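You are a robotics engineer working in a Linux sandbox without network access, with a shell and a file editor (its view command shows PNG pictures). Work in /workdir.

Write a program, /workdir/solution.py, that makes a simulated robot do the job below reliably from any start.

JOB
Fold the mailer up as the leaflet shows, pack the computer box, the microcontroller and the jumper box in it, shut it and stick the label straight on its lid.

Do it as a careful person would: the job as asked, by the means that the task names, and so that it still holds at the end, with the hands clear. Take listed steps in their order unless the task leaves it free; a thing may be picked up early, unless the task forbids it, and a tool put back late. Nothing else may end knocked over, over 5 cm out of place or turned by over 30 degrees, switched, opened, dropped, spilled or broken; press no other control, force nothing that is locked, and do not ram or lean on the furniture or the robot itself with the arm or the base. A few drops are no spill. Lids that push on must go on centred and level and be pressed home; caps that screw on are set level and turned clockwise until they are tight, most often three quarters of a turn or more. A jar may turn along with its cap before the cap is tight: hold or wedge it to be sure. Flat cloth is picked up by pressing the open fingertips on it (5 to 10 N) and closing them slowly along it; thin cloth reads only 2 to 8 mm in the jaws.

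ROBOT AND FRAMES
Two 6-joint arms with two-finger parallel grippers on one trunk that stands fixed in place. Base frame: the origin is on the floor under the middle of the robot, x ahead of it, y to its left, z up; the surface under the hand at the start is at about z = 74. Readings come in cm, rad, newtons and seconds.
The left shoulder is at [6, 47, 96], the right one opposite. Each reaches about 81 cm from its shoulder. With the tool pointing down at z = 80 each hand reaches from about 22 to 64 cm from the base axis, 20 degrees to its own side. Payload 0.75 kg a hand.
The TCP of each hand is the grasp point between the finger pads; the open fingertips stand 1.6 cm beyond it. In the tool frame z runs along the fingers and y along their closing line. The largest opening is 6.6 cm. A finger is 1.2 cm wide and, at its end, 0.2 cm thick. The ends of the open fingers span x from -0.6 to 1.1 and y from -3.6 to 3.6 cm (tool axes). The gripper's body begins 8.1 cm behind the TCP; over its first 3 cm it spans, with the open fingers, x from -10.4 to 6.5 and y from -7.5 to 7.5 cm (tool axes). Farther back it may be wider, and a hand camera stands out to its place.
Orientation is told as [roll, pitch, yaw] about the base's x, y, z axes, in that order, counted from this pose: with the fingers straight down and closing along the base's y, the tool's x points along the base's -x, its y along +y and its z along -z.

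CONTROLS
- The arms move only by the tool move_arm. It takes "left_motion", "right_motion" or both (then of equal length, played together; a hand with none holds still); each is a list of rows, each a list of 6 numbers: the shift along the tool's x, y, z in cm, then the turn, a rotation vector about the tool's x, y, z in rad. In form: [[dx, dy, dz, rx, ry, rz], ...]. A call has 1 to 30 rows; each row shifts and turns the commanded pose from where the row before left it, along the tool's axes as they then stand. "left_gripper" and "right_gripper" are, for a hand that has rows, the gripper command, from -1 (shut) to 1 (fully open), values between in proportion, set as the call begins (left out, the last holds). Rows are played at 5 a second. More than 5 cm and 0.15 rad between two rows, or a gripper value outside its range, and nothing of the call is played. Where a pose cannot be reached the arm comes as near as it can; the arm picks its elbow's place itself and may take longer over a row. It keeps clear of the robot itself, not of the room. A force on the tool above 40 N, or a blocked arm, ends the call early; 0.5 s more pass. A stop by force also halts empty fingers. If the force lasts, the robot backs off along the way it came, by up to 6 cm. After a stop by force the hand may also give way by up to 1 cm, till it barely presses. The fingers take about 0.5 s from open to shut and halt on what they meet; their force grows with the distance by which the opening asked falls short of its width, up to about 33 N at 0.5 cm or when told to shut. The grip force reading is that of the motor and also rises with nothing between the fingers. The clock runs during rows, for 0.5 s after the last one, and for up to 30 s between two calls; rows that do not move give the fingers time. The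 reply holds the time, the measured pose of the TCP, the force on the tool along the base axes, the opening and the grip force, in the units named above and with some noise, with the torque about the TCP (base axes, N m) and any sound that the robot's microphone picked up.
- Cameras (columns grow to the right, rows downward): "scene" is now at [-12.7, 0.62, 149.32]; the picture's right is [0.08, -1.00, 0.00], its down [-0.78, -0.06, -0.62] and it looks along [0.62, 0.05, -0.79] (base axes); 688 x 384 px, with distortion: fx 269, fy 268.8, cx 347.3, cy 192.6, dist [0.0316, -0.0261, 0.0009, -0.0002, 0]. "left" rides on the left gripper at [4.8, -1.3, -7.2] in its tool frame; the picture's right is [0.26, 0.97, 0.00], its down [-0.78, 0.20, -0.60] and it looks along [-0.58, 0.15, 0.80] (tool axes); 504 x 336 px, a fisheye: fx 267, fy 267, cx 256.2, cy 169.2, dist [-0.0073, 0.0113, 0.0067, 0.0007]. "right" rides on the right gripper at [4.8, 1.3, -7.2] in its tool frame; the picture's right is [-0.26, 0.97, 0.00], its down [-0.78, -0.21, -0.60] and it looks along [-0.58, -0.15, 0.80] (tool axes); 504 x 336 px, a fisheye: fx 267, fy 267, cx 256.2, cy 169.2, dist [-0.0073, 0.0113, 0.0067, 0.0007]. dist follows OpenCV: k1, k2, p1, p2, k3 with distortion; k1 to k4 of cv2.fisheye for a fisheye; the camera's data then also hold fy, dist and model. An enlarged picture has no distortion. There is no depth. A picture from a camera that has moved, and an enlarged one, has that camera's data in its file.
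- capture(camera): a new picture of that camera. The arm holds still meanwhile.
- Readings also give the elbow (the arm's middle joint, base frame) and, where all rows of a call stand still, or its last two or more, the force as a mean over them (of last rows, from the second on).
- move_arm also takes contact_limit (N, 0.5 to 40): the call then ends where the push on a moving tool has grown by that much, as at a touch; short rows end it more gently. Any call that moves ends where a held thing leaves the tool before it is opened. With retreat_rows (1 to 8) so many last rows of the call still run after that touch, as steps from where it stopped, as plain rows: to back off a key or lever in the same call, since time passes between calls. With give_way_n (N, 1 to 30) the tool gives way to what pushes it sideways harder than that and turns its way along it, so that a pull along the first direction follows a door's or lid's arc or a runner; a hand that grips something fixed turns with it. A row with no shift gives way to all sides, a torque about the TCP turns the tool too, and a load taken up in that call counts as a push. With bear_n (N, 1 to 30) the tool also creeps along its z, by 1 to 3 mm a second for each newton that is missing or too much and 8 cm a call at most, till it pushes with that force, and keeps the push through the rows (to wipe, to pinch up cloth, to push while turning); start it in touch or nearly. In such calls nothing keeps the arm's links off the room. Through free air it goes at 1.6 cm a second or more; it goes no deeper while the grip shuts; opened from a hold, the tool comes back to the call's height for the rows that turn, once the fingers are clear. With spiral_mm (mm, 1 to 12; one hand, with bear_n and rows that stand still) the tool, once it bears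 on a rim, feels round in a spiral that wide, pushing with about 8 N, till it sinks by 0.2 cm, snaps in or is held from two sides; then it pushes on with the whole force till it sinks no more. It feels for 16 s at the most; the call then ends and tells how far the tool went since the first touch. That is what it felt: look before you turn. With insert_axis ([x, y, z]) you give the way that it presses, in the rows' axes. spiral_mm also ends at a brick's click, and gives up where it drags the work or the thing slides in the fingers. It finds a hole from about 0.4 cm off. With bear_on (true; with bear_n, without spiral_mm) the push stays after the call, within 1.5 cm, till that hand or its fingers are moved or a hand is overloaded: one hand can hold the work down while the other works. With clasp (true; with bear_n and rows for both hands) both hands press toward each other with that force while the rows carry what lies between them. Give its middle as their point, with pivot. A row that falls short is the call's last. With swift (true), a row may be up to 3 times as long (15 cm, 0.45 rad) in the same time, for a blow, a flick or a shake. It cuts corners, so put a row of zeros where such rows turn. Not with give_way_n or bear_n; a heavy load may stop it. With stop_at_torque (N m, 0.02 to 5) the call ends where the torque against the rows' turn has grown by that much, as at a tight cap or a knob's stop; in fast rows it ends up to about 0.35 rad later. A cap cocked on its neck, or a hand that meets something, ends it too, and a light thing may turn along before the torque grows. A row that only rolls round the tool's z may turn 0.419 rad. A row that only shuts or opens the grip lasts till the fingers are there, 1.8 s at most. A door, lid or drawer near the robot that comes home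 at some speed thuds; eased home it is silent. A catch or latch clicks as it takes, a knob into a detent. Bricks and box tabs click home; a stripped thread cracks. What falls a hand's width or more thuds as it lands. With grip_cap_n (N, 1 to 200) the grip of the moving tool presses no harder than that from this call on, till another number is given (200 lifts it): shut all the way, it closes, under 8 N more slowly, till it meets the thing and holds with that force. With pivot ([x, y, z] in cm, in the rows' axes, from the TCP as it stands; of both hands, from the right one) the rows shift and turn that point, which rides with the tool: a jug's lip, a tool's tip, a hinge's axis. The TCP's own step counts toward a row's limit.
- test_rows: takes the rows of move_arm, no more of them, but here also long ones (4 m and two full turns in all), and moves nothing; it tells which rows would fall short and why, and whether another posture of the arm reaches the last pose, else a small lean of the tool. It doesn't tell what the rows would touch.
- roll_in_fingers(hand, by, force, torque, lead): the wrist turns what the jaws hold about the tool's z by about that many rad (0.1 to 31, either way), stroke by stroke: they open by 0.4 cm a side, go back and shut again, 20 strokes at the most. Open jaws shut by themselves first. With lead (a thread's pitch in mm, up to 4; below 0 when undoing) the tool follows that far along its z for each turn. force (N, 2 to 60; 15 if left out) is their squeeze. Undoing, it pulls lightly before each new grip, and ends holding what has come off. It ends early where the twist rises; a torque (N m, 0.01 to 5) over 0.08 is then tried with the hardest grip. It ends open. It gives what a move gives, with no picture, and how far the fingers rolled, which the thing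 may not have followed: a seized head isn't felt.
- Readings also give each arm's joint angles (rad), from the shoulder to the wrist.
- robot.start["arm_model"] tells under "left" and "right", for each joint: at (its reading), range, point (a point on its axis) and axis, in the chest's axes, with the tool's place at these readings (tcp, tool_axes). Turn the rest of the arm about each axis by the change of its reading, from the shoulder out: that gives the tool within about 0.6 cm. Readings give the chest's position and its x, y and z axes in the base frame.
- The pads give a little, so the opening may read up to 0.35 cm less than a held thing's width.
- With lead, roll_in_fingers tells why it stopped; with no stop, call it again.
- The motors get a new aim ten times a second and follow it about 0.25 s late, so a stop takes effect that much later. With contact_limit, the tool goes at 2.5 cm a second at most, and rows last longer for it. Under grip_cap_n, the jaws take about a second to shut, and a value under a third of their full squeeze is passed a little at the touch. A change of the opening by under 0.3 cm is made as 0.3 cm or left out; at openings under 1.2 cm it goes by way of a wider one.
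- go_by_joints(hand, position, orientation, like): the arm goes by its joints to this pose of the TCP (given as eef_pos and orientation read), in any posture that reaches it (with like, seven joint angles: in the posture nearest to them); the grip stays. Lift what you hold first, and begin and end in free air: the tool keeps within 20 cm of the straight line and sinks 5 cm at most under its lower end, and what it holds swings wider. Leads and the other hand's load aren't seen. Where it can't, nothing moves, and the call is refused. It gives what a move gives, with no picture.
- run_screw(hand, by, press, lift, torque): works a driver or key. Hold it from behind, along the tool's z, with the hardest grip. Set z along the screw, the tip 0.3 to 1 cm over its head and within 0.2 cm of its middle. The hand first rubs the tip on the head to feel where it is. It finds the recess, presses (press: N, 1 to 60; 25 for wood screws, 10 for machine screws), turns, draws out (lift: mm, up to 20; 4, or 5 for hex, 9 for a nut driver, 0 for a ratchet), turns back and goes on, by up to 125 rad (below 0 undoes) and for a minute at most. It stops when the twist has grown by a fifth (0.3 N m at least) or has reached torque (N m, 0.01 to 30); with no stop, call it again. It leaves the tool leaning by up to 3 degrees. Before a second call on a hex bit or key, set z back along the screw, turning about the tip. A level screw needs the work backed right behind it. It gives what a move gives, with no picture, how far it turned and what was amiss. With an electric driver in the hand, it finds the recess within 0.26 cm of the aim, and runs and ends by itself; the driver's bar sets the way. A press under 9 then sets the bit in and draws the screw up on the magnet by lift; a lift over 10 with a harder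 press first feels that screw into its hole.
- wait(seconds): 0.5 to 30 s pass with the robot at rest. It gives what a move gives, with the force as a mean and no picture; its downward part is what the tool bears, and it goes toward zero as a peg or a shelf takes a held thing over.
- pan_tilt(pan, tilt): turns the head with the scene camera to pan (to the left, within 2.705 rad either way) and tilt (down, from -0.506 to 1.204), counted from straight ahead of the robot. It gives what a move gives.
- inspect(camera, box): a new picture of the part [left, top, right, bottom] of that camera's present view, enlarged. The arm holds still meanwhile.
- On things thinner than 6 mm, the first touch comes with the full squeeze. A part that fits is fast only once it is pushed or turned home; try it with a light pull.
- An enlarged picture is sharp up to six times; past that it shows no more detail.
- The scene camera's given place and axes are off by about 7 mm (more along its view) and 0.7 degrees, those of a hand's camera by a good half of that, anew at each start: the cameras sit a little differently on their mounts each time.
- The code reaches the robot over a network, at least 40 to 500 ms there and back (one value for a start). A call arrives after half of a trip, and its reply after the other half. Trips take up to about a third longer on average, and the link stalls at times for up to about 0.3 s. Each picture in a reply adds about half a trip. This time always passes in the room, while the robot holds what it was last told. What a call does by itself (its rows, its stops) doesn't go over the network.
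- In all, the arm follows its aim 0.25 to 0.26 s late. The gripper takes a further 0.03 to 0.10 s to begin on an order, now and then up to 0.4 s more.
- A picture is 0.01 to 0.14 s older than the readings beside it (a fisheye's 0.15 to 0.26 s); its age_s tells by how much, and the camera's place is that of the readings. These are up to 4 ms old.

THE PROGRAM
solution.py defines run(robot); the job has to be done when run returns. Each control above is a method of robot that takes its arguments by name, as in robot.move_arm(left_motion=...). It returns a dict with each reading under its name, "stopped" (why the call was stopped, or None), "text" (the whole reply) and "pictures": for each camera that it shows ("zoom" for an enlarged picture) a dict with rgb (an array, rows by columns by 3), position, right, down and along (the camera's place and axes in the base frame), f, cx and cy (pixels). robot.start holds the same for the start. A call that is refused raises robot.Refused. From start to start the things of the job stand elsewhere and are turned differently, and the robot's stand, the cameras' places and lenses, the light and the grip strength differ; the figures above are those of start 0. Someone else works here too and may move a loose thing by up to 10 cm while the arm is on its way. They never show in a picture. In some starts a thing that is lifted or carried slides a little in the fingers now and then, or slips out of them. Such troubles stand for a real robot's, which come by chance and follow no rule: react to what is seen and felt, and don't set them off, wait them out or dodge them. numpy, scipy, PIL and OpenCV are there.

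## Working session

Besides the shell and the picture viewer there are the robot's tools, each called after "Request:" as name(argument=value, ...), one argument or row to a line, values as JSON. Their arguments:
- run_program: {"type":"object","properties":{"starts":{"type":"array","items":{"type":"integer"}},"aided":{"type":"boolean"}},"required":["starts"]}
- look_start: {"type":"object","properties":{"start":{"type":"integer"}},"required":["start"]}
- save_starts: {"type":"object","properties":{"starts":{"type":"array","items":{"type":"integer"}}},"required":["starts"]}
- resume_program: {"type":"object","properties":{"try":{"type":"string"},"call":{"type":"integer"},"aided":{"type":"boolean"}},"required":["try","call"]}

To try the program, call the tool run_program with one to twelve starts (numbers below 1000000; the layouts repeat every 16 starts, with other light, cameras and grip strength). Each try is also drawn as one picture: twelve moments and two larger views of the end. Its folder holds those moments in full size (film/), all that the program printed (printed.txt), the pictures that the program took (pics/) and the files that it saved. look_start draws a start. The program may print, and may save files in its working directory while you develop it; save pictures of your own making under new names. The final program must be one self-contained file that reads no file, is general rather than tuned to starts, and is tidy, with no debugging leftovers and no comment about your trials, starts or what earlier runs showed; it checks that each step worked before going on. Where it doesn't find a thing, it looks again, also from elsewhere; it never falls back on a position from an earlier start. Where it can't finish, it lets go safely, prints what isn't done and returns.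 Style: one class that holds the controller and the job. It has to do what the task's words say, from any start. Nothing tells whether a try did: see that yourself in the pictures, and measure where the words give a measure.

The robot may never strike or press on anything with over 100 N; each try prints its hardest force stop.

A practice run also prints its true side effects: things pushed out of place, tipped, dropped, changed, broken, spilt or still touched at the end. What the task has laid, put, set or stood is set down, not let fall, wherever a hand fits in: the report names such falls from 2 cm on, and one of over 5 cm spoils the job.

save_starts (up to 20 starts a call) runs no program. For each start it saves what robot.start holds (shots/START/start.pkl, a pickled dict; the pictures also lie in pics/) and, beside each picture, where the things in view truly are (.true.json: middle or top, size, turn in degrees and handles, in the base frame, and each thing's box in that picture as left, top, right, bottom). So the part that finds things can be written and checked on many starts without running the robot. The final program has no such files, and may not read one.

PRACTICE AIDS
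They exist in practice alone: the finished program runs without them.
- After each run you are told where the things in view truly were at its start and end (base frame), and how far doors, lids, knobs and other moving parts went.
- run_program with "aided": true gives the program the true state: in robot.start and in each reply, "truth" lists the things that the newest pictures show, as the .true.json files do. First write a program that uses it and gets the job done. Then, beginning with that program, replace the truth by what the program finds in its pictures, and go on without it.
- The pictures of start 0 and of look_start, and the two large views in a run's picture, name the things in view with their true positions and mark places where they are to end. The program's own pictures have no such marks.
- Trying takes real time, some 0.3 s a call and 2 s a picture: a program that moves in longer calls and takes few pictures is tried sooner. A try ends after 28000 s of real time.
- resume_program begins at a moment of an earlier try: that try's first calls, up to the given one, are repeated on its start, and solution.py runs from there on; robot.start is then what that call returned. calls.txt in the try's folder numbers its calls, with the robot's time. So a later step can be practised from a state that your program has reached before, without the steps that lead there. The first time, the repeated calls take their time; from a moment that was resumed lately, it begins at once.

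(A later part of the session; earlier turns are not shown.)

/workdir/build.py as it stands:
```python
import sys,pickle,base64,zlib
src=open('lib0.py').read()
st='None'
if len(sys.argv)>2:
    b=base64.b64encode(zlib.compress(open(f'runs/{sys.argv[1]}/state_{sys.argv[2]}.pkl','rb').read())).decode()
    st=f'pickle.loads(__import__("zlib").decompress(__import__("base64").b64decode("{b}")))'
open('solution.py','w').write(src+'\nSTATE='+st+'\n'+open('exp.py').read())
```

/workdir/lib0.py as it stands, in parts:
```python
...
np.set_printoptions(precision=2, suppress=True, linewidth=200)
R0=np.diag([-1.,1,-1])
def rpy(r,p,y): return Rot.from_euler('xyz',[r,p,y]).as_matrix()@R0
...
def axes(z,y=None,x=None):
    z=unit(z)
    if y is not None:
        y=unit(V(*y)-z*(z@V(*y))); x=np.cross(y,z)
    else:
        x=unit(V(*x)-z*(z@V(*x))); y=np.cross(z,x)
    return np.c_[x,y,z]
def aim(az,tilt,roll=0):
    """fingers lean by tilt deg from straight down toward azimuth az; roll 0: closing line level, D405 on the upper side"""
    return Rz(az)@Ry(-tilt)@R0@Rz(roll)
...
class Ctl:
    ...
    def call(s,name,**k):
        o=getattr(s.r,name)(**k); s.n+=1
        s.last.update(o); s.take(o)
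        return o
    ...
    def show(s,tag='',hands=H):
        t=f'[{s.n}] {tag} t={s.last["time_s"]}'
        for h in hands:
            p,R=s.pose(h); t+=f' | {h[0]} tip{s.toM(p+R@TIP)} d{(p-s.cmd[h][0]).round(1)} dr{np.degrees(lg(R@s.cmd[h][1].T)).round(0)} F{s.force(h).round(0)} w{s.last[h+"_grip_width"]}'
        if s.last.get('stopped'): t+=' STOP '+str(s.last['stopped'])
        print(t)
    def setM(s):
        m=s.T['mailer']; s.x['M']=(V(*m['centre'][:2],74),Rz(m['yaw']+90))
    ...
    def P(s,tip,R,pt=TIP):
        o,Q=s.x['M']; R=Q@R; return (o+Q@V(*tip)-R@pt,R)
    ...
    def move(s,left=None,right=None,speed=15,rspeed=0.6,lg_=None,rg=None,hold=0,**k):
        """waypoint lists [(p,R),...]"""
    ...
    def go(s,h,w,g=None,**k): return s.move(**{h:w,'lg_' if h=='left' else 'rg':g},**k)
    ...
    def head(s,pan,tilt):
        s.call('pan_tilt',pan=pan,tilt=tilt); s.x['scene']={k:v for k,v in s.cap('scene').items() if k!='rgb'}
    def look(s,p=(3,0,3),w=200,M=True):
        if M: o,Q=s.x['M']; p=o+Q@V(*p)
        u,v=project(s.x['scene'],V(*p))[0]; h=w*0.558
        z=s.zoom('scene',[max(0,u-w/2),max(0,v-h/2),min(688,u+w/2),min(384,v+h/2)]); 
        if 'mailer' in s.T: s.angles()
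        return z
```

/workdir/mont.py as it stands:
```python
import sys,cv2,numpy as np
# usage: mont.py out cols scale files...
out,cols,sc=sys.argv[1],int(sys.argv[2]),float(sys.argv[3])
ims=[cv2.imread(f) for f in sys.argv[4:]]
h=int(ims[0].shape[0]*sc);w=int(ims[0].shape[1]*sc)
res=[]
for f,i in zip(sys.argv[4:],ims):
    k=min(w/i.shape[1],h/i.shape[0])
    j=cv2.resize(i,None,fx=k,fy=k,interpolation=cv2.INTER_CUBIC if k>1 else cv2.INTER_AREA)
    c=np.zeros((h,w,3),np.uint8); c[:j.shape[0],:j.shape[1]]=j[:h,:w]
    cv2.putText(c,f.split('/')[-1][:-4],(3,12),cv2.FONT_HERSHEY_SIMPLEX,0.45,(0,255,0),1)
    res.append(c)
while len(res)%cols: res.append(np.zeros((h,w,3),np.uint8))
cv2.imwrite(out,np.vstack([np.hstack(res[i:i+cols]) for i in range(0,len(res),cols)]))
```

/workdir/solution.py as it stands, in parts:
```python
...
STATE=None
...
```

Request:
run_program(
  starts=[3],
  aided=true,
)

```text
start 3: the program ran to its end; ended at 30 s after 23 calls; force stops 0; side effects: none; picture: runs/005_start3/film.png
truly, at the start (base frame, cm): mailer middle [34.5, -0.3, 74.1], turned -94.0 degrees; computer box middle [49.2, 21.6, 74.8], turned -86.0 degrees; mailer inside top [34.9, -0.3, 74.3], turned -94.0 degrees; microcontroller middle [29.3, -25.9, 74.8], turned 1.0 degrees; jumper box middle [62.8, 24.2, 74.8], turned -38.0 degrees; label middle [47.9, -23.3, 81.6], turned -80.0 degrees; mailer left wall top middle [35.7, 15.2, 74.1], turned to 0.0 degrees (shut 90.0, open 0.0); mailer left outer wall middle [35.4, 11.7, 74.1], turned to -0.0 degrees (shut 90.0, open 0.0); mailer left inner wall middle [35.9, 18.6, 74.1], turned to 0.0 degrees (shut 90.0, open 0.0); mailer left back ear middle [44.0, 10.0, 74.1], turned to 0.0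 degrees (shut 90.0, open 0.0); mailer left front ear middle [26.7, 11.4, 74.1], turned to -0.0 degrees (shut 90.0, open 0.0); mailer right inner wall middle [33.1, -19.1, 74.1], turned to 0.0 degrees (shut 90.0, open 0.0); mailer right wall top middle [33.4, -15.7, 74.1], turned to 0.0 degrees (shut 90.0, open 0.0); mailer right outer wall middle [33.6, -12.2, 74.1], turned to -0.0 degrees (shut 90.0, open 0.0); mailer left lid wing middle [52.7, 8.4, 74.1], turned to 0.0 degrees (shut 90.0, open 0.0); mailer back wall middle [43.3, -0.9, 74.1], turned to -0.0 degrees (shut 90.0, open 0.0)
truly, at the end (base frame, cm): mailer middle [34.5, -0.3, 74.1], turned -94.0 degrees; computer box middle [49.2, 21.6, 74.8], turned -86.0 degrees; mailer inside top [34.9, -0.3, 74.3], turned -94.0 degrees; microcontroller middle [29.3, -25.9, 74.8], turned 1.0 degrees; label middle [47.9, -23.3, 81.6], turned -80.0 degrees; mailer left front ear middle [26.7, 11.4, 74.1], turned to -0.0 degrees (shut 90.0, open 0.0); mailer front wall middle [25.8, 0.4, 74.1], turned to 0.0 degrees (shut 90.0, open 0.0); mailer left outer wall middle [35.4, 11.7, 74.1], turned to -0.0 degrees (shut 90.0, open 0.0); mailer left wall top middle [35.7, 15.2, 74.1], turned to 0.0 degrees (shut 90.0, open 0.0); mailer left inner wall middle [35.9, 18.6, 74.1], turned to 0.0 degrees (shut 90.0, open 0.0); mailer right front ear middle [25.0, -10.6, 74.1], turned to -0.0 degrees (shut 90.0, open 0.0); mailer left back ear middle [44.0, 10.0, 74.1], turned to 0.0 degrees (shut 90.0, open 0.0); mailer back wall middle [43.3, -0.9, 74.1], turned to -0.0 degrees (shut 90.0, open 0.0); red thumb nut middle [42.5, -42.8, 79.3], turned -90.0 degrees; mailer right outer wall middle [33.6, -12.2, 74.1], turned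 to -0.0 degrees (shut 90.0, open 0.0); battery case lid middle [42.5, -49.0, 79.7], turned -90.0 degrees
truly, parts that move: mailer left wall top turns from 90 (shut) to 0 (open) degrees: 0 at the start, 0 to 0 on the way, 0 at the end; mailer left outer wall turns from 90 (shut) to 0 (open) degrees: -0 at the start, -0 to -0 on the way, -0 at the end; mailer left inner wall turns from 90 (shut) to 0 (open) degrees: 0 at the start, 0 to 0 on the way, 0 at the end; mailer left back ear turns from 90 (shut) to 0 (open) degrees: 0 at the start, 0 to 0 on the way, 0 at the end; mailer left front ear turns from 90 (shut) to 0 (open) degrees: -0 at the start, -0 to -0 on the way, -0 at the end; mailer right inner wall turns from 90 (shut) to 0 (open) degrees: 0 at the start, 0 to 0 on the way, 0 at the end; mailer right wall top turns from 90 (shut) to 0 (open) degrees: 0 at the start, 0 to 0 on the way, 0 at the end; mailer right outer wall turns from 90 (shut) to 0 (open) degrees: -0 at the start, -0 to -0 on the way, -0 at the end
<class 'list'>
   [4] mailer [34.5, -0.3, 74.1] -94.0 0 {}
   [5] mailer [34.5, -0.3, 74.1] -94.0 0 {}
   [6] mailer [34.5, -0.3, 74.1] -94.0 0 {}
   [7] mailer [34.5, -0.3, 74.1] -94.0 0 {}
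   [8] mailer [34.5, -0.3, 74.1] -94.0 0 {}
[9] sil t=8.2 | r tip[ 3.79 -6.   25.9 ] d[ 0.  -0.2 -0.2] dr[-1.  1.  0.] F[-4. -2.  1.] w0.0
   [10] mailer [34.5, -0.3, 74.1] -94.0 0 {'Rinner': 0.0, 'Rwall top': 0.0, 'Router': -0.0, 'back': -0.0, 'Rback ear': 0.0, 'Rlid wing': 0.0, 'lid': -0.0, 'Rfront ear': -0.0}
   [11] mailer [34.5, -0.3, 74.1] -94.0 0 {'Rinner': 0.0, 'Rwall top': 0.0, 'Router': -0.0, 'back': -0.0, 'Rback ear': 0.0, 'Rlid wing': 0.0, 'lid': -0.0, 'Rfront ear': -0.0}
[12] sil t=10.4 | r tip[ 3.9  -5.96 25.98] d[ 0.1 -0.1 -0.2] dr[-1.  1. -0.] F[-4. -3.  2.] w6.56
   [13] mailer [34.5, -0.3, 74.1] -94.0 0 {'Rinner': 0.0, 'Rwall top': 0.0, 'Router': -0.0, 'back': -0.0, 'Rback ear': 0.0, 'Rlid wing': 0.0, 'lid': -0.0, 'Rfront ear': -0.0}
   [14] mailer [34.5, -0.3, 74.1] -94.0 0 {'Rinner': 0.0, 'Rwall top': 0.0, 'Router': -0.0, 'back': -0.0, 'Rback ear': 0.0, 'Rlid wing': 0.0, 'lid': -0.0, 'Rfront ear': -0.0}
[15] sil t=14.5 | r tip[ 4.23 -5.91 25.92] d[ 0.1 -0.1 -0.2] dr[-1.  0.  0.] F[-0. -1.  0.] w6.56
   [16] mailer [34.5, -0.3, 74.1] -94.0 0 {'Rinner': 0.0, 'Rwall top': 0.0, 'Router': -0.0, 'back': -0.0, 'Rback ear': 0.0, 'Rlid wing': 0.0, 'lid': -0.0, 'Rfront ear': -0.0}
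   [17] mailer [34.5, -0.3, 74.1] -94.0 0 {'Rinner': 0.0, 'Rwall top': 0.0, 'Router': -0.0, 'back': -0.0, 'Rback ear': 0.0, 'Rlid wing': 0.0, 'lid': -0.0, 'Rfront ear': -0.0}
[20] l t=28.2 | l tip[-2.78  8.53 14.4 ] d[0.1 0.3 0. ] dr[1. 1. 0.] F[-4.  4. -0.] w6.6
[22] l t=30.1 | l tip[-8.77  7.8  20.65] d[ 0.1  0.  -0.8] dr[ 2.  1. -1.] F[ 3. -3. -2.] w6.6
```

View /workdir/tmp/a.png

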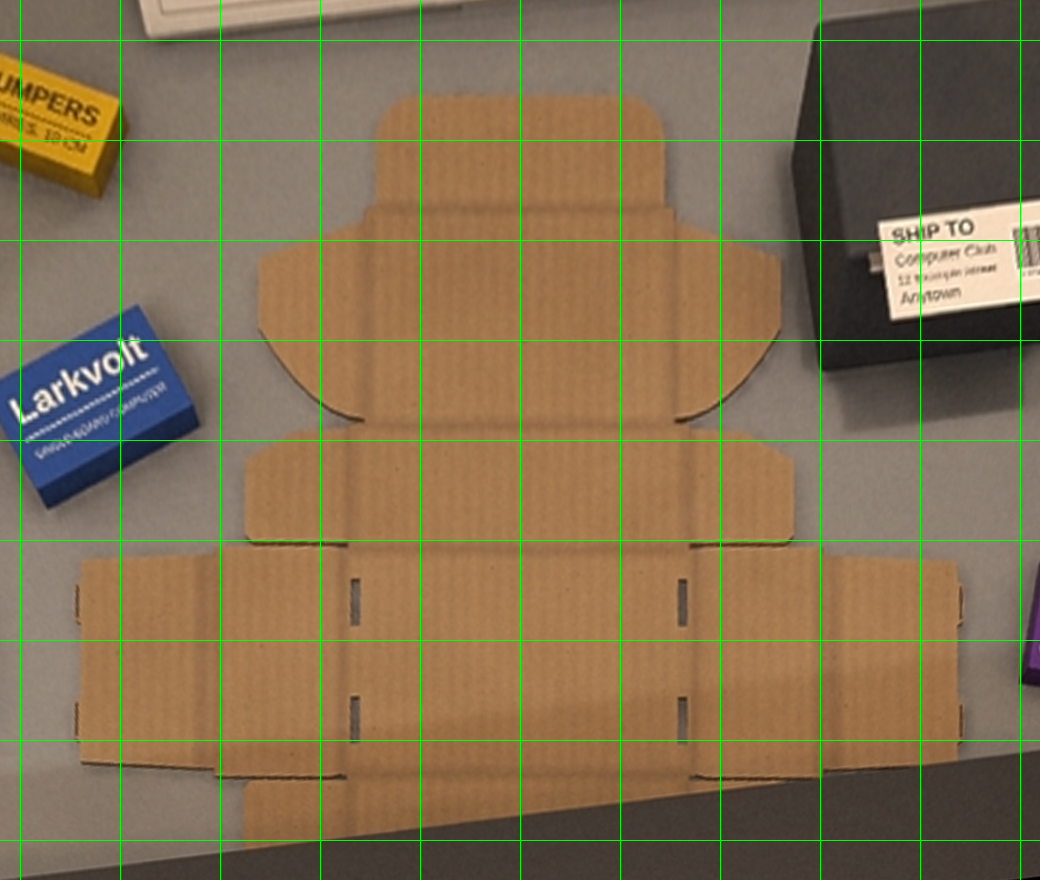

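```bash
cd /workdir; ls runs/005_start3/pics/*.png | tr '\n' ' '; python3 mont.py tmp/b.png 2 1 $(ls runs/005_start3/pics/*zoom.png | tail -6); python3 mont.py tmp/a.png 2 1.3 $(ls runs/005_start3/pics/*left.png | tail -2)
```

```text
runs/005_start3/pics/000_left.png runs/005_start3/pics/000_right.png runs/005_start3/pics/000_scene.png runs/005_start3/pics/003_scene.png runs/005_start3/pics/004_zoom.png runs/005_start3/pics/005_zoom.png runs/005_start3/pics/006_zoom.png runs/005_start3/pics/007_zoom.png runs/005_start3/pics/008_zoom.png runs/005_start3/pics/010_zoom.png runs/005_start3/pics/011_zoom.png runs/005_start3/pics/014_zoom.png runs/005_start3/pics/015_zoom.png runs/005_start3/pics/017_zoom.png runs/005_start3/pics/018_zoom.png runs/005_start3/pics/024_left.png runs/005_start3/pics/026_left.png 
```

View /workdir/tmp/b.png

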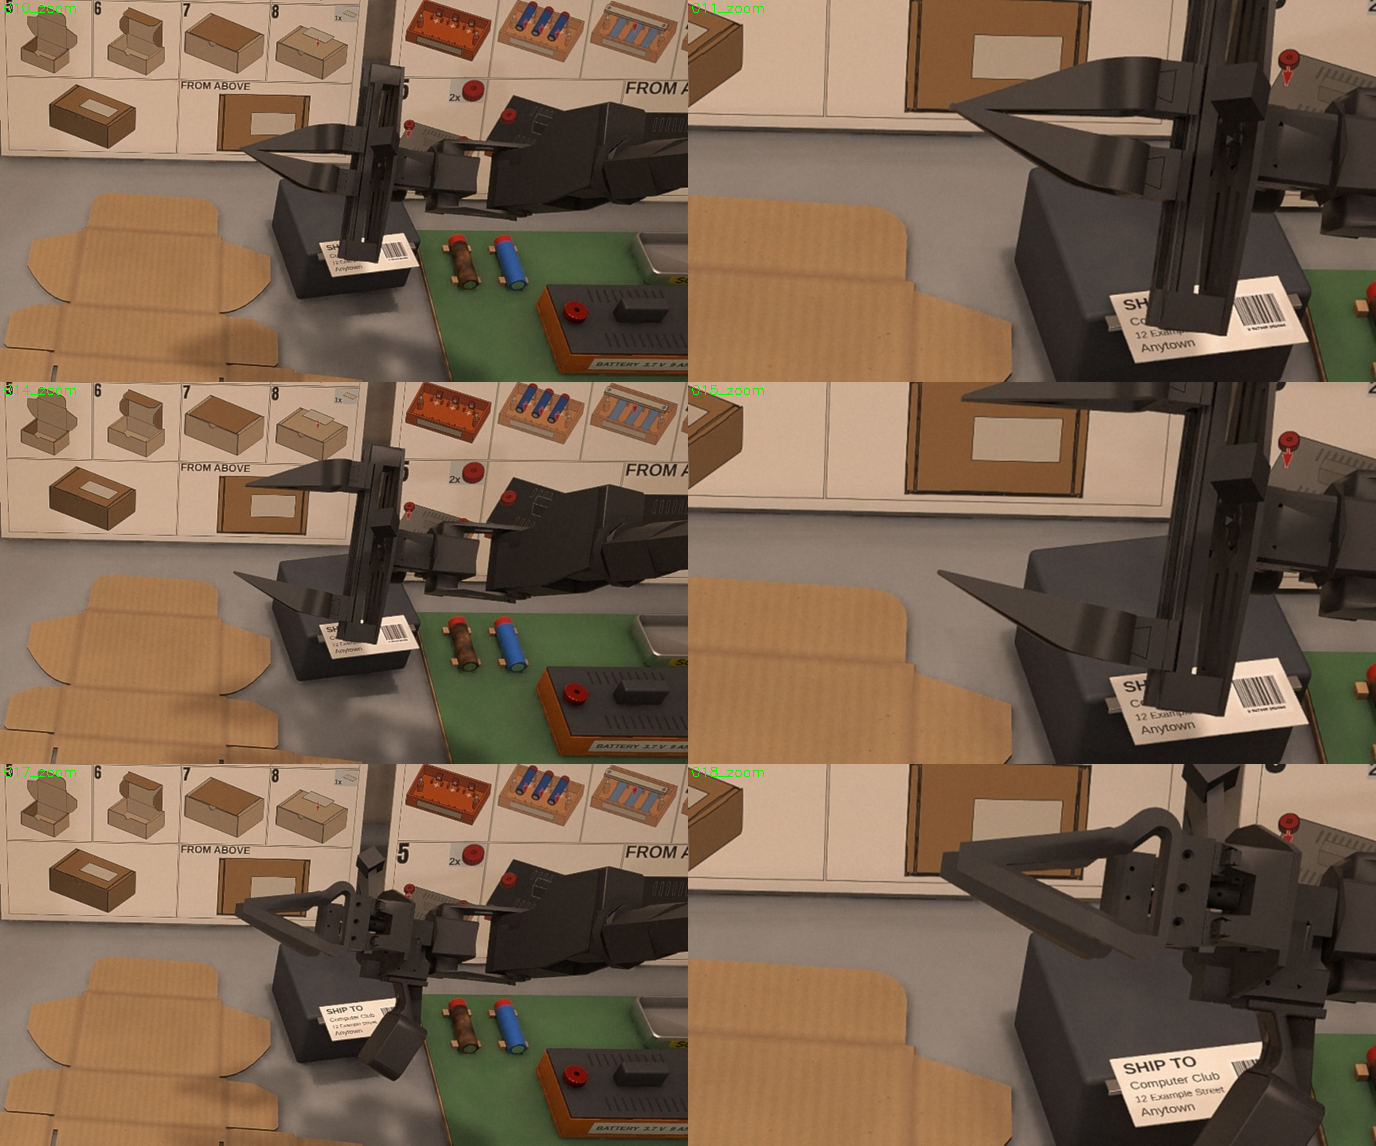

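View /workdir/tmp/a.png

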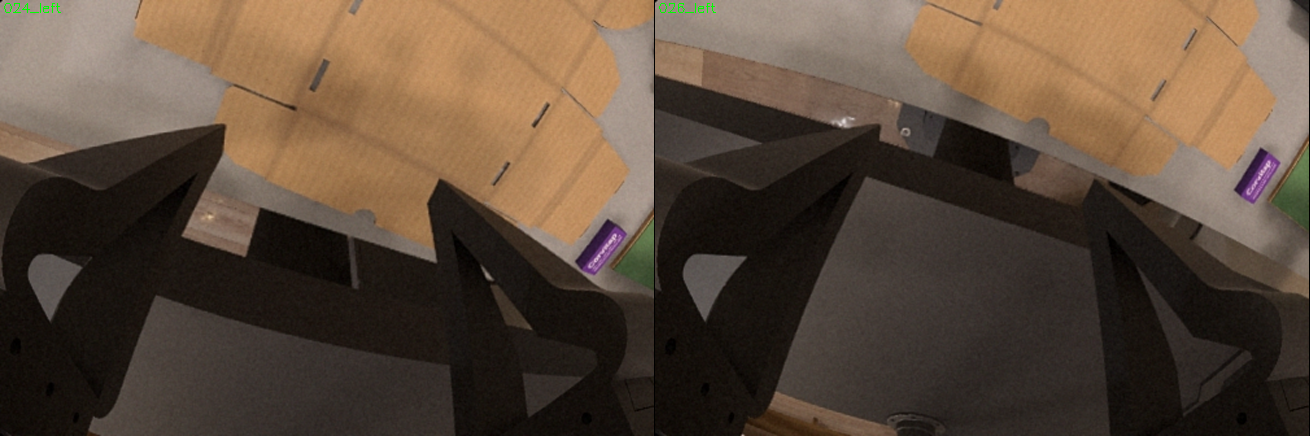

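```bash
cd /workdir; cat > exp.py <<'E'
def run(robot):
    c=Ctl(robot,STATE); c.setM()
    c.head(0,0.9)
    RL=aim(-70,30,0); RR=axes(aim(90,40)[:,2],x=(-1,0,0))
    c.move(left=c.P((0,3,6),RL),right=c.P((0,-23.5,6),RR),lg_=-1,rg=-1); c.show('above')
    for z in (2,1,0.5,0,-0.5,-1):
        c.move(left=c.P((0,3,z),RL),right=c.P((0,-23.5,max(z,-0.5)),RR),hold=2); c.show(f'z{z}')
    c.look((0,-16,2),130)
    for y in (-22.5,-22,-21.5,-21,-20.5,-20):
        c.go('right',c.P((0,y,-0.3),RR),hold=2); c.show(f'y{y}')
    c.look((0,-16,2),130)
    for z in (0.5,1.5,3):
        c.go('right',c.P((0,-20,z),RR),hold=2); c.show(f'z{z}')
    c.look((0,-16,2),130)
E
python3 build.py
```

```text
(no output)
```

Request:
run_program(
  starts=[3],
  aided=true,
)

```text
start 3: the program ran to its end; ended at 22 s after 21 calls; force stops 0; side effects: parcel is still touched; picture: runs/006_start3/film.png
truly, at the start (base frame, cm): mailer middle [34.5, -0.3, 74.1], turned -94.0 degrees; computer box middle [49.2, 21.6, 74.8], turned -86.0 degrees; mailer inside top [34.9, -0.3, 74.3], turned -94.0 degrees; microcontroller middle [29.3, -25.9, 74.8], turned 1.0 degrees; jumper box middle [62.8, 24.2, 74.8], turned -38.0 degrees; label middle [47.9, -23.3, 81.6], turned -80.0 degrees; mailer left wall top middle [35.7, 15.2, 74.1], turned to 0.0 degrees (shut 90.0, open 0.0); mailer left outer wall middle [35.4, 11.7, 74.1], turned to -0.0 degrees (shut 90.0, open 0.0); mailer left inner wall middle [35.9, 18.6, 74.1], turned to 0.0 degrees (shut 90.0, open 0.0); mailer left back ear middle [44.0, 10.0, 74.1], turned to 0.0 degrees (shut 90.0, open 0.0); mailer left front ear middle [26.7, 11.4, 74.1], turned to -0.0 degrees (shut 90.0, open 0.0); mailer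 right inner wall middle [33.1, -19.1, 74.1], turned to 0.0 degrees (shut 90.0, open 0.0); mailer right wall top middle [33.4, -15.7, 74.1], turned to 0.0 degrees (shut 90.0, open 0.0); mailer right outer wall middle [33.6, -12.2, 74.1], turned to -0.0 degrees (shut 90.0, open 0.0); mailer left lid wing middle [52.7, 8.4, 74.1], turned to 0.0 degrees (shut 90.0, open 0.0); mailer back wall middle [43.3, -0.9, 74.1], turned to -0.0 degrees (shut 90.0, open 0.0)
truly, at the end (base frame, cm): mailer middle [34.8, -0.7, 74.1], turned -94.0 degrees; computer box middle [49.2, 21.6, 74.8], turned -86.0 degrees; mailer inside top [35.2, -0.8, 74.3], turned -94.0 degrees; microcontroller middle [29.3, -25.9, 74.8], turned 1.0 degrees; jumper box middle [62.8, 24.2, 74.8], turned -38.0 degrees; label middle [47.9, -23.3, 81.6], turned -80.0 degrees; mailer right inner wall middle [33.5, -19.6, 74.2], turned to -0.0 degrees (shut 90.0, open 0.0); mailer right wall top middle [33.7, -16.2, 74.2], turned to -0.0 degrees (shut 90.0, open 0.0); mailer front wall middle [26.1, -0.1, 74.2], turned to 0.1 degrees (shut 90.0, open 0.0); mailer left outer wall middle [35.7, 11.2, 74.2], turned to 0.1 degrees (shut 90.0, open 0.0); mailer right outer wall middle [34.0, -12.7, 74.2], turned to 0.0 degrees (shut 90.0, open 0.0); mailer back wall middle [43.6, -1.4, 74.1], turned to 0.0 degrees (shut 90.0, open 0.0); mailer left front ear middle [27.0, 10.8, 74.2], turned to 0.0 degrees (shut 90.0, open 0.0); mailer left wall top middle [35.9, 14.7, 74.2], turned to -0.0 degrees (shut 90.0, open 0.0); mailer left back ear middle [44.3, 9.6, 74.2], turned to 0.0 degrees (shut 90.0, open 0.0); mailer right back ear middle [42.7, -12.3, 74.2], turned to 0.1 degrees (shut 90.0, open 0.0)
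truly, parts that move: mailer left wall top turns from 90 (shut) to 0 (open) degrees: 0 at the start, 0 to 0 on the way, -0 at the end; mailer left outer wall turns from 90 (shut) to 0 (open) degrees: -0 at the start, -0 to 0.1 on the way, 0.1 at the end; mailer left inner wall turns from 90 (shut) to 0 (open) degrees: 0 at the start, 0 to 0 on the way, 0 at the end; mailer left back ear turns from 90 (shut) to 0 (open) degrees: 0 at the start, 0 to 0 on the way, 0 at the end; mailer left front ear turns from 90 (shut) to 0 (open) degrees: -0 at the start, -0 to -0 on the way, 0 at the end; mailer right inner wall turns from 90 (shut) to 0 (open) degrees: 0 at the start, 0 to 0 on the way, -0 at the end; mailer right wall top turns from 90 (shut) to 0 (open) degrees: 0 at the start, 0 to 0 on the way, -0 at the end; mailer right outer wall turns from 90 (shut) to 0 (open) degrees: -0 at the start, -0 to 0.1 on the way, 0 at the end
 tip[ -0.37 -23.58  -0.09] d[-0.4 -0.   0.4] dr[-0.  1.  0.] F[-1. -1.  2.] w0.0
[9] z-1 t=11.6 | l tip[0.32 2.88 0.45] d[ 0.3 -0.1  1.4] dr[-0. -0.  0.] F[-6.  7. 16.] w0.0 | r tip[ -0.35 -23.57  -0.09] d[-0.3 -0.   0.4] dr[-0.  1.  0.] F[-2. -1.  4.] w0.0
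   [10] mailer [34.8, -0.6, 74.1] -94.0 0 {'Lwall top': -0.0, 'Louter': 0.1, 'Lback ear': 0.0, 'Lfront ear': 0.0, 'Rinner': -0.0, 'Rwall top': -0.0, 'Router': 0.1, 'back': 0.0, 'front': 0.1, 'Rback ear': 0.1}
[11] y-22.5 t=12.8 | l tip[0.33 2.86 0.45] d[ 0.3 -0.2  1.4] dr[-0. -0.  0.] F[-4.  7. 15.] w0.0 | r tip[ -0.29 -22.72  -0.04] d[-0.3 -0.2  0.3] dr[-0.  0.  0.] F[-2. -1.  1.] w0.0
[12] y-22 t=14.0 | l tip[0.35 2.84 0.45] d[ 0.3 -0.2  1.4] dr[-0. -0.  0.] F[-4.  8. 15.] w0.0 | r tip[ -0.24 -22.26   0.03] d[-0.2 -0.2  0.3] dr[-0.  0.  0.] F[-2. -2.  2.] w0.0
[13] y-21.5 t=15.2 | l tip[0.36 2.83 0.46] d[ 0.3 -0.2  1.4] dr[-1. -0.  0.] F[-4.  7. 14.] w0.0 | r tip[ -0.2  -21.75   0.1 ] d[-0.2 -0.2  0.4] dr[-0.  0.  0.] F[-2. -2.  1.] w0.0
[14] y-21 t=16.3 | l tip[0.36 2.8  0.43] d[ 0.3 -0.2  1.4] dr[-1. -0.  0.] F[-4.  6. 15.] w0.0 | r tip[ -0.24 -21.28   0.15] d[-0.2 -0.3  0.5] dr[-0.  0.  0.] F[-2. -2.  2.] w0.0
[15] y-20.5 t=17.5 | l tip[0.37 2.79 0.43] d[ 0.3 -0.2  1.4] dr[-1. -0.  0.] F[-3.  7. 14.] w0.0 | r tip[ -0.25 -20.79   0.19] d[-0.3 -0.3  0.5] dr[-0.  0.  0.] F[-2. -1.  1.] w0.0
[16] y-20 t=18.7 | l tip[0.37 2.78 0.43] d[ 0.3 -0.2  1.4] dr[-1. -0.  0.] F[-4.  5. 14.] w0.0 | r tip[ -0.24 -20.34   0.17] d[-0.3 -0.3  0.5] dr[-0.  0.  0.] F[-2. -2.  2.] w0.0
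   [17] mailer [34.8, -0.7, 74.1] -94.0 0 {'Lwall top': -0.0, 'Louter': 0.1, 'Lback ear': 0.0, 'Lfront ear': 0.0, 'Rinner': -0.0, 'Rwall top': -0.0, 'Router': 0.0, 'back': 0.0, 'front': 0.1, 'Rback ear': 0.1}
[18] z0.5 t=19.9 | l tip[0.38 2.77 0.43] d[ 0.4 -0.2  1.4] dr[-1. -0.  0.] F[-5.  6. 15.] w0.0 | r tip[ -0.44 -20.41   0.33] d[-0.4 -0.4 -0.2] dr[-1.  1.  0.] F[ 1. -0. -4.] w0.0
[19] z1.5 t=21.1 | l tip[0.38 2.77 0.43] d[ 0.4 -0.2  1.4] dr[-1. -0.  0.] F[-4.  6. 14.] w0.0 | r tip[ -0.26 -20.29   1.34] d[-0.3 -0.3 -0.2] dr[-1.  1.  0.] F[ 3. -0. -5.] w0.0
[20] z3 t=22.2 | l tip[0.39 2.76 0.43] d[ 0.4 -0.3  1.4] dr[-1. -0.  0.] F[-4.  6. 14.] w0.0 | r tip[ -0.11 -20.23   2.96] d[-0.1 -0.2 -0. ] dr[-1.  1.  0.] F[ 3.  1. -4.] w0.0
   [21] mailer [34.8, -0.7, 74.1] -94.0 0 {'Lwall top': -0.0, 'Louter': 0.1, 'Lback ear': 0.0, 'Lfront ear': 0.0, 'Rinner': -0.0, 'Rwall top': -0.0, 'Router': 0.0, 'back': 0.0, 'front': 0.1, 'Rback ear': 0.1}
```

```bash
cd /workdir; head -8 runs/006_start3/printed.txt; python3 mont.py tmp/b.png 2 1 $(ls runs/006_start3/pics/*zoom.png | head -2)
```

```text
[3] above t=4.4 | l tip[0.14 3.21 6.54] d[0.2 0.2 0.5] dr[ 0.  0. -0.] F[ 1. -1.  2.] w0.0 | r tip[  0.03 -23.31   6.65] d[0.1 0.2 0.7] dr[-0. -0.  1.] F[1. 1. 2.] w0.0
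[4] z2 t=5.7 | l tip[0.15 3.13 2.56] d[0.2 0.1 0.6] dr[0. 0. 0.] F[ 1. -0.  3.] w0.0 | r tip[ -0.25 -23.45   2.41] d[-0.2  0.1  0.4] dr[-0.  1.  0.] F[-0. -0.  3.] w0.0
[5] z1 t=6.9 | l tip[0.09 3.17 1.46] d[0.1 0.2 0.5] dr[ 0.  0. -0.] F[ 0. -1.  3.] w0.0 | r tip[ -0.38 -23.53   1.41] d[-0.4  0.   0.4] dr[-0.  1.  0.] F[-1. -1.  3.] w0.0
[6] z0.5 t=8.1 | l tip[0.04 3.22 0.94] d[0.1 0.2 0.4] dr[0. 0. 0.] F[-0.  0.  3.] w0.0 | r tip[ -0.46 -23.57   0.88] d[-0.4 -0.   0.4] dr[-0.  1.  1.] F[-2. -1.  3.] w0.0
[7] z0 t=9.2 | l tip[0.02 3.23 0.46] d[0.  0.2 0.5] dr[ 0.  0. -0.] F[-1.  2.  4.] w0.0 | r tip[ -0.36 -23.54   0.43] d[-0.3 -0.   0.4] dr[-0.  1.  0.] F[-2. -1.  2.] w0.0
[8] z-0.5 t=10.4 | l tip[0.09 3.11 0.44] d[0.1 0.1 0.9] dr[0. 0. 0.] F[-3.  5. 10.] w0.0 | r tip[ -0.37 -23.58  -0.09] d[-0.4 -0.   0.4] dr[-0.  1.  0.] F[-1. -1.  2.] w0.0
[9] z-1 t=11.6 | l tip[0.32 2.88 0.45] d[ 0.3 -0.1  1.4] dr[-0. -0.  0.] F[-6.  7. 16.] w0.0 | r tip[ -0.35 -23.57  -0.09] d[-0.3 -0.   0.4] dr[-0.  1.  0.] F[-2. -1.  4.] w0.0
   [10] mailer [34.8, -0.6, 74.1] -94.0 0 {'Lwall top': -0.0, 'Louter': 0.1, 'Lback ear': 0.0, 'Lfront ear': 0.0, 'Rinner': -0.0, 'Rwall top': -0.0, 'Router': 0.1, 'back': 0.0, 'front': 0.1, 'Rback ear': 0.1}
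```

View /workdir/tmp/b.png

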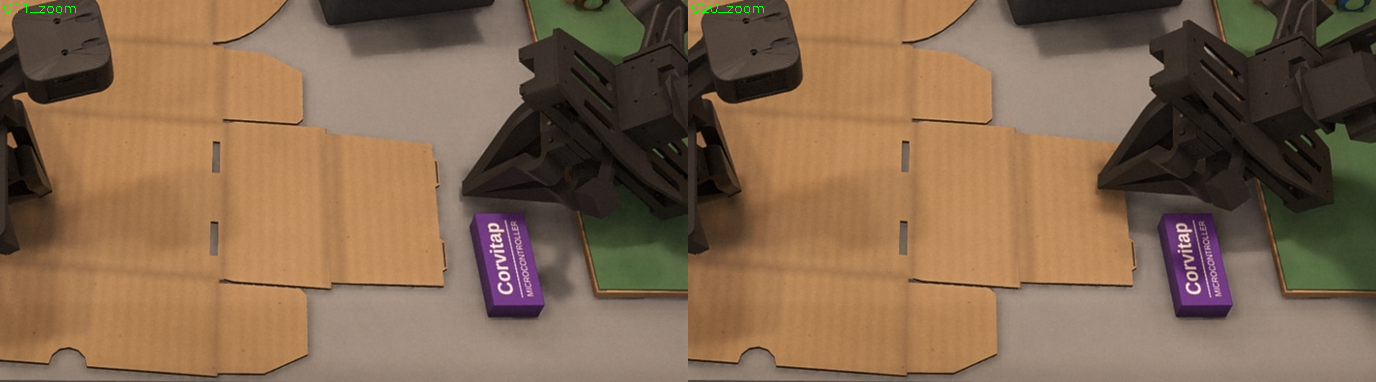

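```bash
cd /workdir; python3 - <<'E'
s=open('lib0.py').read()
s=s.replace("R0=np.diag","""_LOG=open('log.txt','a')
def print(*a):
    _LOG.write(' '.join(str(x) for x in a)+'\\n'); _LOG.flush()
if __name__=='lib0':
    from builtins import print
R0=np.diag""",1)
open('lib0.py','w').write(s)
E
cat > exp.py <<'E'
def run(robot):
    c=Ctl(robot,STATE); c.setM()
    RL=aim(-70,30,0); RR=axes(aim(90,40)[:,2],x=(-1,0,0))
    for z in (-0.8,-1.1):
        c.go('right',c.P((0,-23.2,z),RR),hold=2); c.show(f'z{z}',['right'])
    for y in (-22.5,-22,-21.5,-21,-20.5):
        c.go('right',c.P((0,y,-1.0),RR),hold=2); c.show(f'y{y}',['right'])
    c.look((0,-16,2),130)
    for z in (-0.5,0,0.5,1.5,3):
        c.go('right',c.P((0,-20.5,z),RR),hold=2); c.show(f'z{z}',['right'])
    c.look((0,-16,2),130)
E
python3 build.py 006_start3 10
cat > lr.sh <<'E'
#!/bin/bash
# show log of the newest run, montage of its own pictures
d=$(ls -d /workdir/runs/* | sort -V | tail -1); echo $d; cat $d/log.txt | cut -c1-330; tail -5 $d/printed.txt | cut -c1-300
fs=$(ls $d/pics/*.png | grep -v '/000_' | grep -E "${1:-zoom}" | tail -${3:-12})
[ -n "$fs" ] && python3 /workdir/mont.py /workdir/tmp/b.png ${2:-3} ${4:-0.7} $fs
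E
chmod +x lr.sh
```

```text
(no output)
```

Request:
resume_program(
  try="006_start3",
  call=10,
  aided=true,
)

```text
start 3: the program ran to its end; ended at 26 s after 14 calls; force stops 0; side effects: parcel is still touched; parcel right inner is still touched; picture: runs/007_start3/film.png
truly, at the start (base frame, cm): mailer middle [34.5, -0.3, 74.1], turned -94.0 degrees; computer box middle [49.2, 21.6, 74.8], turned -86.0 degrees; mailer inside top [34.9, -0.3, 74.3], turned -94.0 degrees; microcontroller middle [29.3, -25.9, 74.8], turned 1.0 degrees; jumper box middle [62.8, 24.2, 74.8], turned -38.0 degrees; label middle [47.9, -23.3, 81.6], turned -80.0 degrees; mailer left wall top middle [35.7, 15.2, 74.1], turned to 0.0 degrees (shut 90.0, open 0.0); mailer left outer wall middle [35.4, 11.7, 74.1], turned to -0.0 degrees (shut 90.0, open 0.0); mailer left inner wall middle [35.9, 18.6, 74.1], turned to 0.0 degrees (shut 90.0, open 0.0); mailer left back ear middle [44.0, 10.0, 74.1], turned to 0.0 degrees (shut 90.0, open 0.0); mailer left front ear middle [26.7, 11.4, 74.1], turned to -0.0 degrees (shut 90.0, open 0.0); mailer right inner wall middle [33.1, -19.1, 74.1], turned to 0.0 degrees (shut 90.0, open 0.0); mailer right wall top middle [33.4, -15.7, 74.1], turned to 0.0 degrees (shut 90.0, open 0.0); mailer right outer wall middle [33.6, -12.2, 74.1], turned to -0.0 degrees (shut 90.0, open 0.0); mailer left lid wing middle [52.7, 8.4, 74.1], turned to 0.0 degrees (shut 90.0, open 0.0); mailer back wall middle [43.3, -0.9, 74.1], turned to -0.0 degrees (shut 90.0, open 0.0)
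truly, at the end (base frame, cm): mailer middle [35.0, -0.6, 74.1], turned -93.0 degrees; computer box middle [49.2, 21.6, 74.8], turned -86.0 degrees; mailer inside top [35.4, -0.7, 74.3], turned -93.0 degrees; microcontroller middle [29.3, -25.9, 74.8], turned 1.0 degrees; jumper box middle [62.8, 24.2, 74.8], turned -38.0 degrees; label middle [47.9, -23.3, 81.6], turned -80.0 degrees; mailer right inner wall middle [33.9, -19.2, 76.2], turned to 8.8 degrees (shut 90.0, open 0.0); mailer front wall middle [26.2, -0.2, 74.2], turned to 0.1 degrees (shut 90.0, open 0.0); mailer right wall top middle [34.1, -16.1, 74.9], turned to 9.1 degrees (shut 90.0, open 0.0); mailer left outer wall middle [35.6, 11.3, 74.2], turned to 0.0 degrees (shut 90.0, open 0.0); mailer back wall middle [43.8, -1.1, 74.1], turned to 0.0 degrees (shut 90.0, open 0.0); mailer left front ear middle [26.9, 10.8, 74.2], turned to 0.0 degrees (shut 90.0, open 0.0); mailer right outer wall middle [34.3, -12.6, 74.5], turned to 5.9 degrees (shut 90.0, open 0.0); mailer left back ear middle [44.2, 9.8, 74.2], turned to 0.0 degrees (shut 90.0, open 0.0); mailer left wall top middle [35.8, 14.8, 74.2], turned to -0.0 degrees (shut 90.0, open 0.0); mailer right back ear middle [43.0, -12.1, 74.2], turned to 0.1 degrees (shut 90.0, open 0.0)
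truly, parts that move: mailer left wall top turns from 90 (shut) to 0 (open) degrees: 0 at the start, 0 to 0 on the way, -0 at the end; mailer left outer wall turns from 90 (shut) to 0 (open) degrees: -0 at the start, -0 to 0.1 on the way, 0 at the end; mailer left inner wall turns from 90 (shut) to 0 (open) degrees: 0 at the start, 0 to 0 on the way, 0 at the end; mailer left back ear turns from 90 (shut) to 0 (open) degrees: 0 at the start, 0 to 0 on the way, 0 at the end; mailer left front ear turns from 90 (shut) to 0 (open) degrees: -0 at the start, -0 to -0 on the way, 0 at the end; mailer right inner wall turns from 90 (shut) to 0 (open) degrees: 0 at the start, -0.1 to 8.8 on the way, 8.8 at the end; mailer right wall top turns from 90 (shut) to 0 (open) degrees: 0 at the start, 0 to 9.1 on the way, 9.1 at the end; mailer right outer wall turns from 90 (shut) to 0 (open) degrees: -0 at the start, -0 to 5.9 on the way, 5.9 at the end
```

```bash
cd /workdir; ./lr.sh
```

```text
/workdir/runs/007_start3
[11] z-0.8 t=12.8 | r tip[ -0.39 -23.17  -0.38] d[-0.4  0.1  0.4] dr[-0.  1.  0.] F[-2. -1.  2.] w0.0
[12] z-1.1 t=14.0 | r tip[ -0.43 -23.2   -0.62] d[-0.4  0.   0.5] dr[-0.  1.  1.] F[-5. -3.  9.] w0.0
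[13] y-22.5 t=15.2 | r tip[ -0.4  -23.19  -0.64] d[-0.4 -0.7  0.4] dr[-0.  1.  0.] F[ -8. -11.  11.] w0.0
[14] y-22 t=16.3 | r tip[ -0.27 -22.22  -0.49] d[-0.3 -0.2  0.5] dr[-0.  0.  0.] F[-2. -2.  2.] w0.0
[15] y-21.5 t=17.5 | r tip[ -0.2  -22.08  -0.53] d[-0.2 -0.6  0.5] dr[-0.  0. -0.] F[-4. -5.  4.] w0.0
[16] y-21 t=18.7 | r tip[ -0.03 -22.04  -0.53] d[-0.1 -1.   0.5] dr[-1.  0. -0.] F[ -6. -10.   9.] w0.0
[17] y-20.5 t=19.8 | r tip[  0.25 -21.91  -0.55] d[ 0.1 -1.4  0.5] dr[-1.  0. -1.] F[ -8. -14.  11.] w0.0
   [18] mailer [34.9, -0.7, 74.1] -93.0 0 {'Lwall top': -0.0, 'Louter': 0.1, 'Lback ear': 0.0, 'Lfront ear': 0.0, 'Rinner': -0.1, 'Rwall top': -0.0, 'Router': 0.0, 'back': 0.0, 'front': 0.1, 'Rback ear': 0.1}
[19] z-0.5 t=21.1 | r tip[  0.27 -21.93  -0.54] d[ 0.2 -1.4 -0. ] dr[-1.  1. -2.] F[ -3. -11.   3.] w0.0
[20] z0 t=22.2 | r tip[  0.28 -21.93  -0.38] d[ 0.2 -1.4 -0.4] dr[-1.  1. -2.] F[ 1. -8. -4.] w0.0
[21] z0.5 t=23.4 | r tip[  0.35 -21.93   0.04] d[ 0.2 -1.4 -0.4] dr[-1.  1. -2.] F[ 0. -9. -5.] w0.0
[22] z1.5 t=24.6 | r tip[  0.45 -21.75   1.07] d[ 0.4 -1.3 -0.4] dr[-1.  1. -1.] F[ 1. -6. -4.] w0.0
[23] z3 t=25.7 | r tip[  0.54 -21.36   2.75] d[ 0.5 -0.9 -0.2] dr[-1.  1. -1.] F[ 3. -3. -3.] w0.0
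   [24] mailer [35.0, -0.6, 74.1] -93.0 0 {'Lwall top': -0.0, 'Louter': 0.0, 'Lback ear': 0.0, 'Lfront ear': 0.0, 'Rinner': 8.8, 'Rwall top': 9.1, 'Router': 5.9, 'back': 0.0, 'front': 0.1, 'Rback ear': 0.1}
```

```bash
cd /workdir; cat > exp.py <<'E'
def run(robot):
    c=Ctl(robot,STATE); c.setM()
    RL=aim(-70,30,0); RR=axes(aim(90,40)[:,2],x=(-1,0,0))
    c.go('right',[c.P((0,-19.5,5),RR),c.P((0,-18,7),RR)],speed=5,hold=2); c.show('up',['right'])
    c.look((0,-12,4),130)
    c.go('right',[c.P((0,-23,7),RR)],speed=8,hold=3); c.show('rel',['right'])
    c.look((0,-12,4),130)
    c.call('wait',seconds=10)
    c.look((0,-12,4),130)
E
python3 build.py 007_start3 24
```

```text
(no output)
```

Request:
resume_program(
  try="007_start3",
  call=14,
  aided=true,
)

```text
start 3: the program ran to its end; ended at 31 s after 6 calls; force stops 0; side effects: parcel is still touched; picture: runs/008_start3/film.png
truly, at the start (base frame, cm): mailer middle [34.5, -0.3, 74.1], turned -94.0 degrees; computer box middle [49.2, 21.6, 74.8], turned -86.0 degrees; mailer inside top [34.9, -0.3, 74.3], turned -94.0 degrees; microcontroller middle [29.3, -25.9, 74.8], turned 1.0 degrees; jumper box middle [62.8, 24.2, 74.8], turned -38.0 degrees; label middle [47.9, -23.3, 81.6], turned -80.0 degrees; mailer left wall top middle [35.7, 15.2, 74.1], turned to 0.0 degrees (shut 90.0, open 0.0); mailer left outer wall middle [35.4, 11.7, 74.1], turned to -0.0 degrees (shut 90.0, open 0.0); mailer left inner wall middle [35.9, 18.6, 74.1], turned to 0.0 degrees (shut 90.0, open 0.0); mailer left back ear middle [44.0, 10.0, 74.1], turned to 0.0 degrees (shut 90.0, open 0.0); mailer left front ear middle [26.7, 11.4, 74.1], turned to -0.0 degrees (shut 90.0, open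 0.0); mailer right inner wall middle [33.1, -19.1, 74.1], turned to 0.0 degrees (shut 90.0, open 0.0); mailer right wall top middle [33.4, -15.7, 74.1], turned to 0.0 degrees (shut 90.0, open 0.0); mailer right outer wall middle [33.6, -12.2, 74.1], turned to -0.0 degrees (shut 90.0, open 0.0); mailer left lid wing middle [52.7, 8.4, 74.1], turned to 0.0 degrees (shut 90.0, open 0.0); mailer back wall middle [43.3, -0.9, 74.1], turned to -0.0 degrees (shut 90.0, open 0.0)
truly, at the end (base frame, cm): mailer middle [34.8, -0.8, 74.1], turned -94.0 degrees; computer box middle [49.2, 21.6, 74.8], turned -86.0 degrees; mailer inside top [35.2, -0.8, 74.3], turned -94.0 degrees; microcontroller middle [29.3, -25.9, 74.8], turned 1.0 degrees; jumper box middle [62.8, 24.2, 74.8], turned -38.0 degrees; label middle [47.9, -23.3, 81.6], turned -80.0 degrees; mailer front wall middle [26.1, -0.2, 74.2], turned to 0.1 degrees (shut 90.0, open 0.0); mailer right inner wall middle [33.5, -19.7, 74.2], turned to -0.0 degrees (shut 90.0, open 0.0); mailer left outer wall middle [35.7, 11.2, 74.2], turned to 0.1 degrees (shut 90.0, open 0.0); mailer back wall middle [43.6, -1.4, 74.1], turned to 0.0 degrees (shut 90.0, open 0.0); mailer left front ear middle [27.0, 10.8, 74.2], turned to 0.0 degrees (shut 90.0, open 0.0); mailer right wall top middle [33.7, -16.2, 74.2], turned to -0.0 degrees (shut 90.0, open 0.0); mailer left wall top middle [36.0, 14.7, 74.2], turned to -0.0 degrees (shut 90.0, open 0.0); mailer left back ear middle [44.3, 9.5, 74.2], turned to 0.0 degrees (shut 90.0, open 0.0); mailer right outer wall middle [34.0, -12.8, 74.2], turned to 0.0 degrees (shut 90.0, open 0.0); mailer right front ear middle [25.4, -11.1, 74.2], turned to -0.0 degrees (shut 90.0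, open 0.0)
truly, parts that move: mailer left wall top turns from 90 (shut) to 0 (open) degrees: 0 at the start, 0 to 0 on the way, -0 at the end; mailer left outer wall turns from 90 (shut) to 0 (open) degrees: -0 at the start, -0 to 0.1 on the way, 0.1 at the end; mailer left inner wall turns from 90 (shut) to 0 (open) degrees: 0 at the start, 0 to 0 on the way, 0 at the end; mailer left back ear turns from 90 (shut) to 0 (open) degrees: 0 at the start, 0 to 0 on the way, 0 at the end; mailer left front ear turns from 90 (shut) to 0 (open) degrees: -0 at the start, -0 to -0 on the way, 0 at the end; mailer right inner wall turns from 90 (shut) to 0 (open) degrees: 0 at the start, 0 to 0 on the way, -0 at the end; mailer right wall top turns from 90 (shut) to 0 (open) degrees: 0 at the start, 0 to 0 on the way, -0 at the end; mailer right outer wall turns from 90 (shut) to 0 (open) degrees: -0 at the start, -0 to 0.1 on the way, 0 at the end
```

```bash
cd /workdir; ./lr.sh; cat runs/007_start3/calls.txt | tr '\n' ';'
```

```text
/workdir/runs/008_start3
[25] up t=18.5 | r tip[ -0.54 -19.98   2.76] d[-0.7 -1.9 -4.2] dr[-1.  1. -0.] F[-0. -1. -4.] w0.0
   [26] mailer [34.8, -0.7, 74.1] -94.0 0 {'Lwall top': -0.0, 'Louter': 0.1, 'Lback ear': 0.0, 'Lfront ear': 0.0, 'Rinner': -0.0, 'Rwall top': -0.0, 'Router': 0.0, 'back': 0.0, 'front': 0.1, 'Rback ear': 0.1}
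[27] rel t=20.6 | r tip[ -0.41 -24.42   3.01] d[-0.5 -1.4 -4. ] dr[-1.  1.  0.] F[ 2.  2. -4.] w0.0
   [28] mailer [34.8, -0.8, 74.1] -94.0 0 {'Lwall top': -0.0, 'Louter': 0.1, 'Lback ear': 0.0, 'Lfront ear': 0.0, 'Rinner': -0.0, 'Rwall top': -0.0, 'Router': 0.0, 'back': 0.0, 'front': 0.1, 'Rback ear': 0.1, 'Rfront ear': -0.0}
   [30] mailer [34.8, -0.8, 74.1] -94.0 0 {'Lwall top': -0.0, 'Louter': 0.1, 'Lback ear': 0.0, 'Lfront ear': 0.0, 'Rinner': -0.0, 'Rwall top': -0.0, 'Router': 0.0, 'back': 0.0, 'front': 0.1, 'Rfront ear': -0.0}
1 1.2 s pan_tilt;2 1.3 s capture;3 4.4 s move_arm;4 5.7 s move_arm;5 6.9 s move_arm;6 8.1 s move_arm;7 9.2 s move_arm;8 10.4 s move_arm;9 11.6 s move_arm;10 11.6 s inspect;11 12.8 s move_arm;12 14.0 s move_arm;13 15.2 s move_arm;14 16.3 s move_arm;15 17.5 s move_arm;16 18.7 s move_arm;17 19.8 s move_arm;18 19.9 s inspect;19 21.1 s move_arm;20 22.2 s move_arm;21 23.4 s move_arm;22 24.6 s move_arm;23 25.7 s move_arm;24 25.8 s inspect;
```

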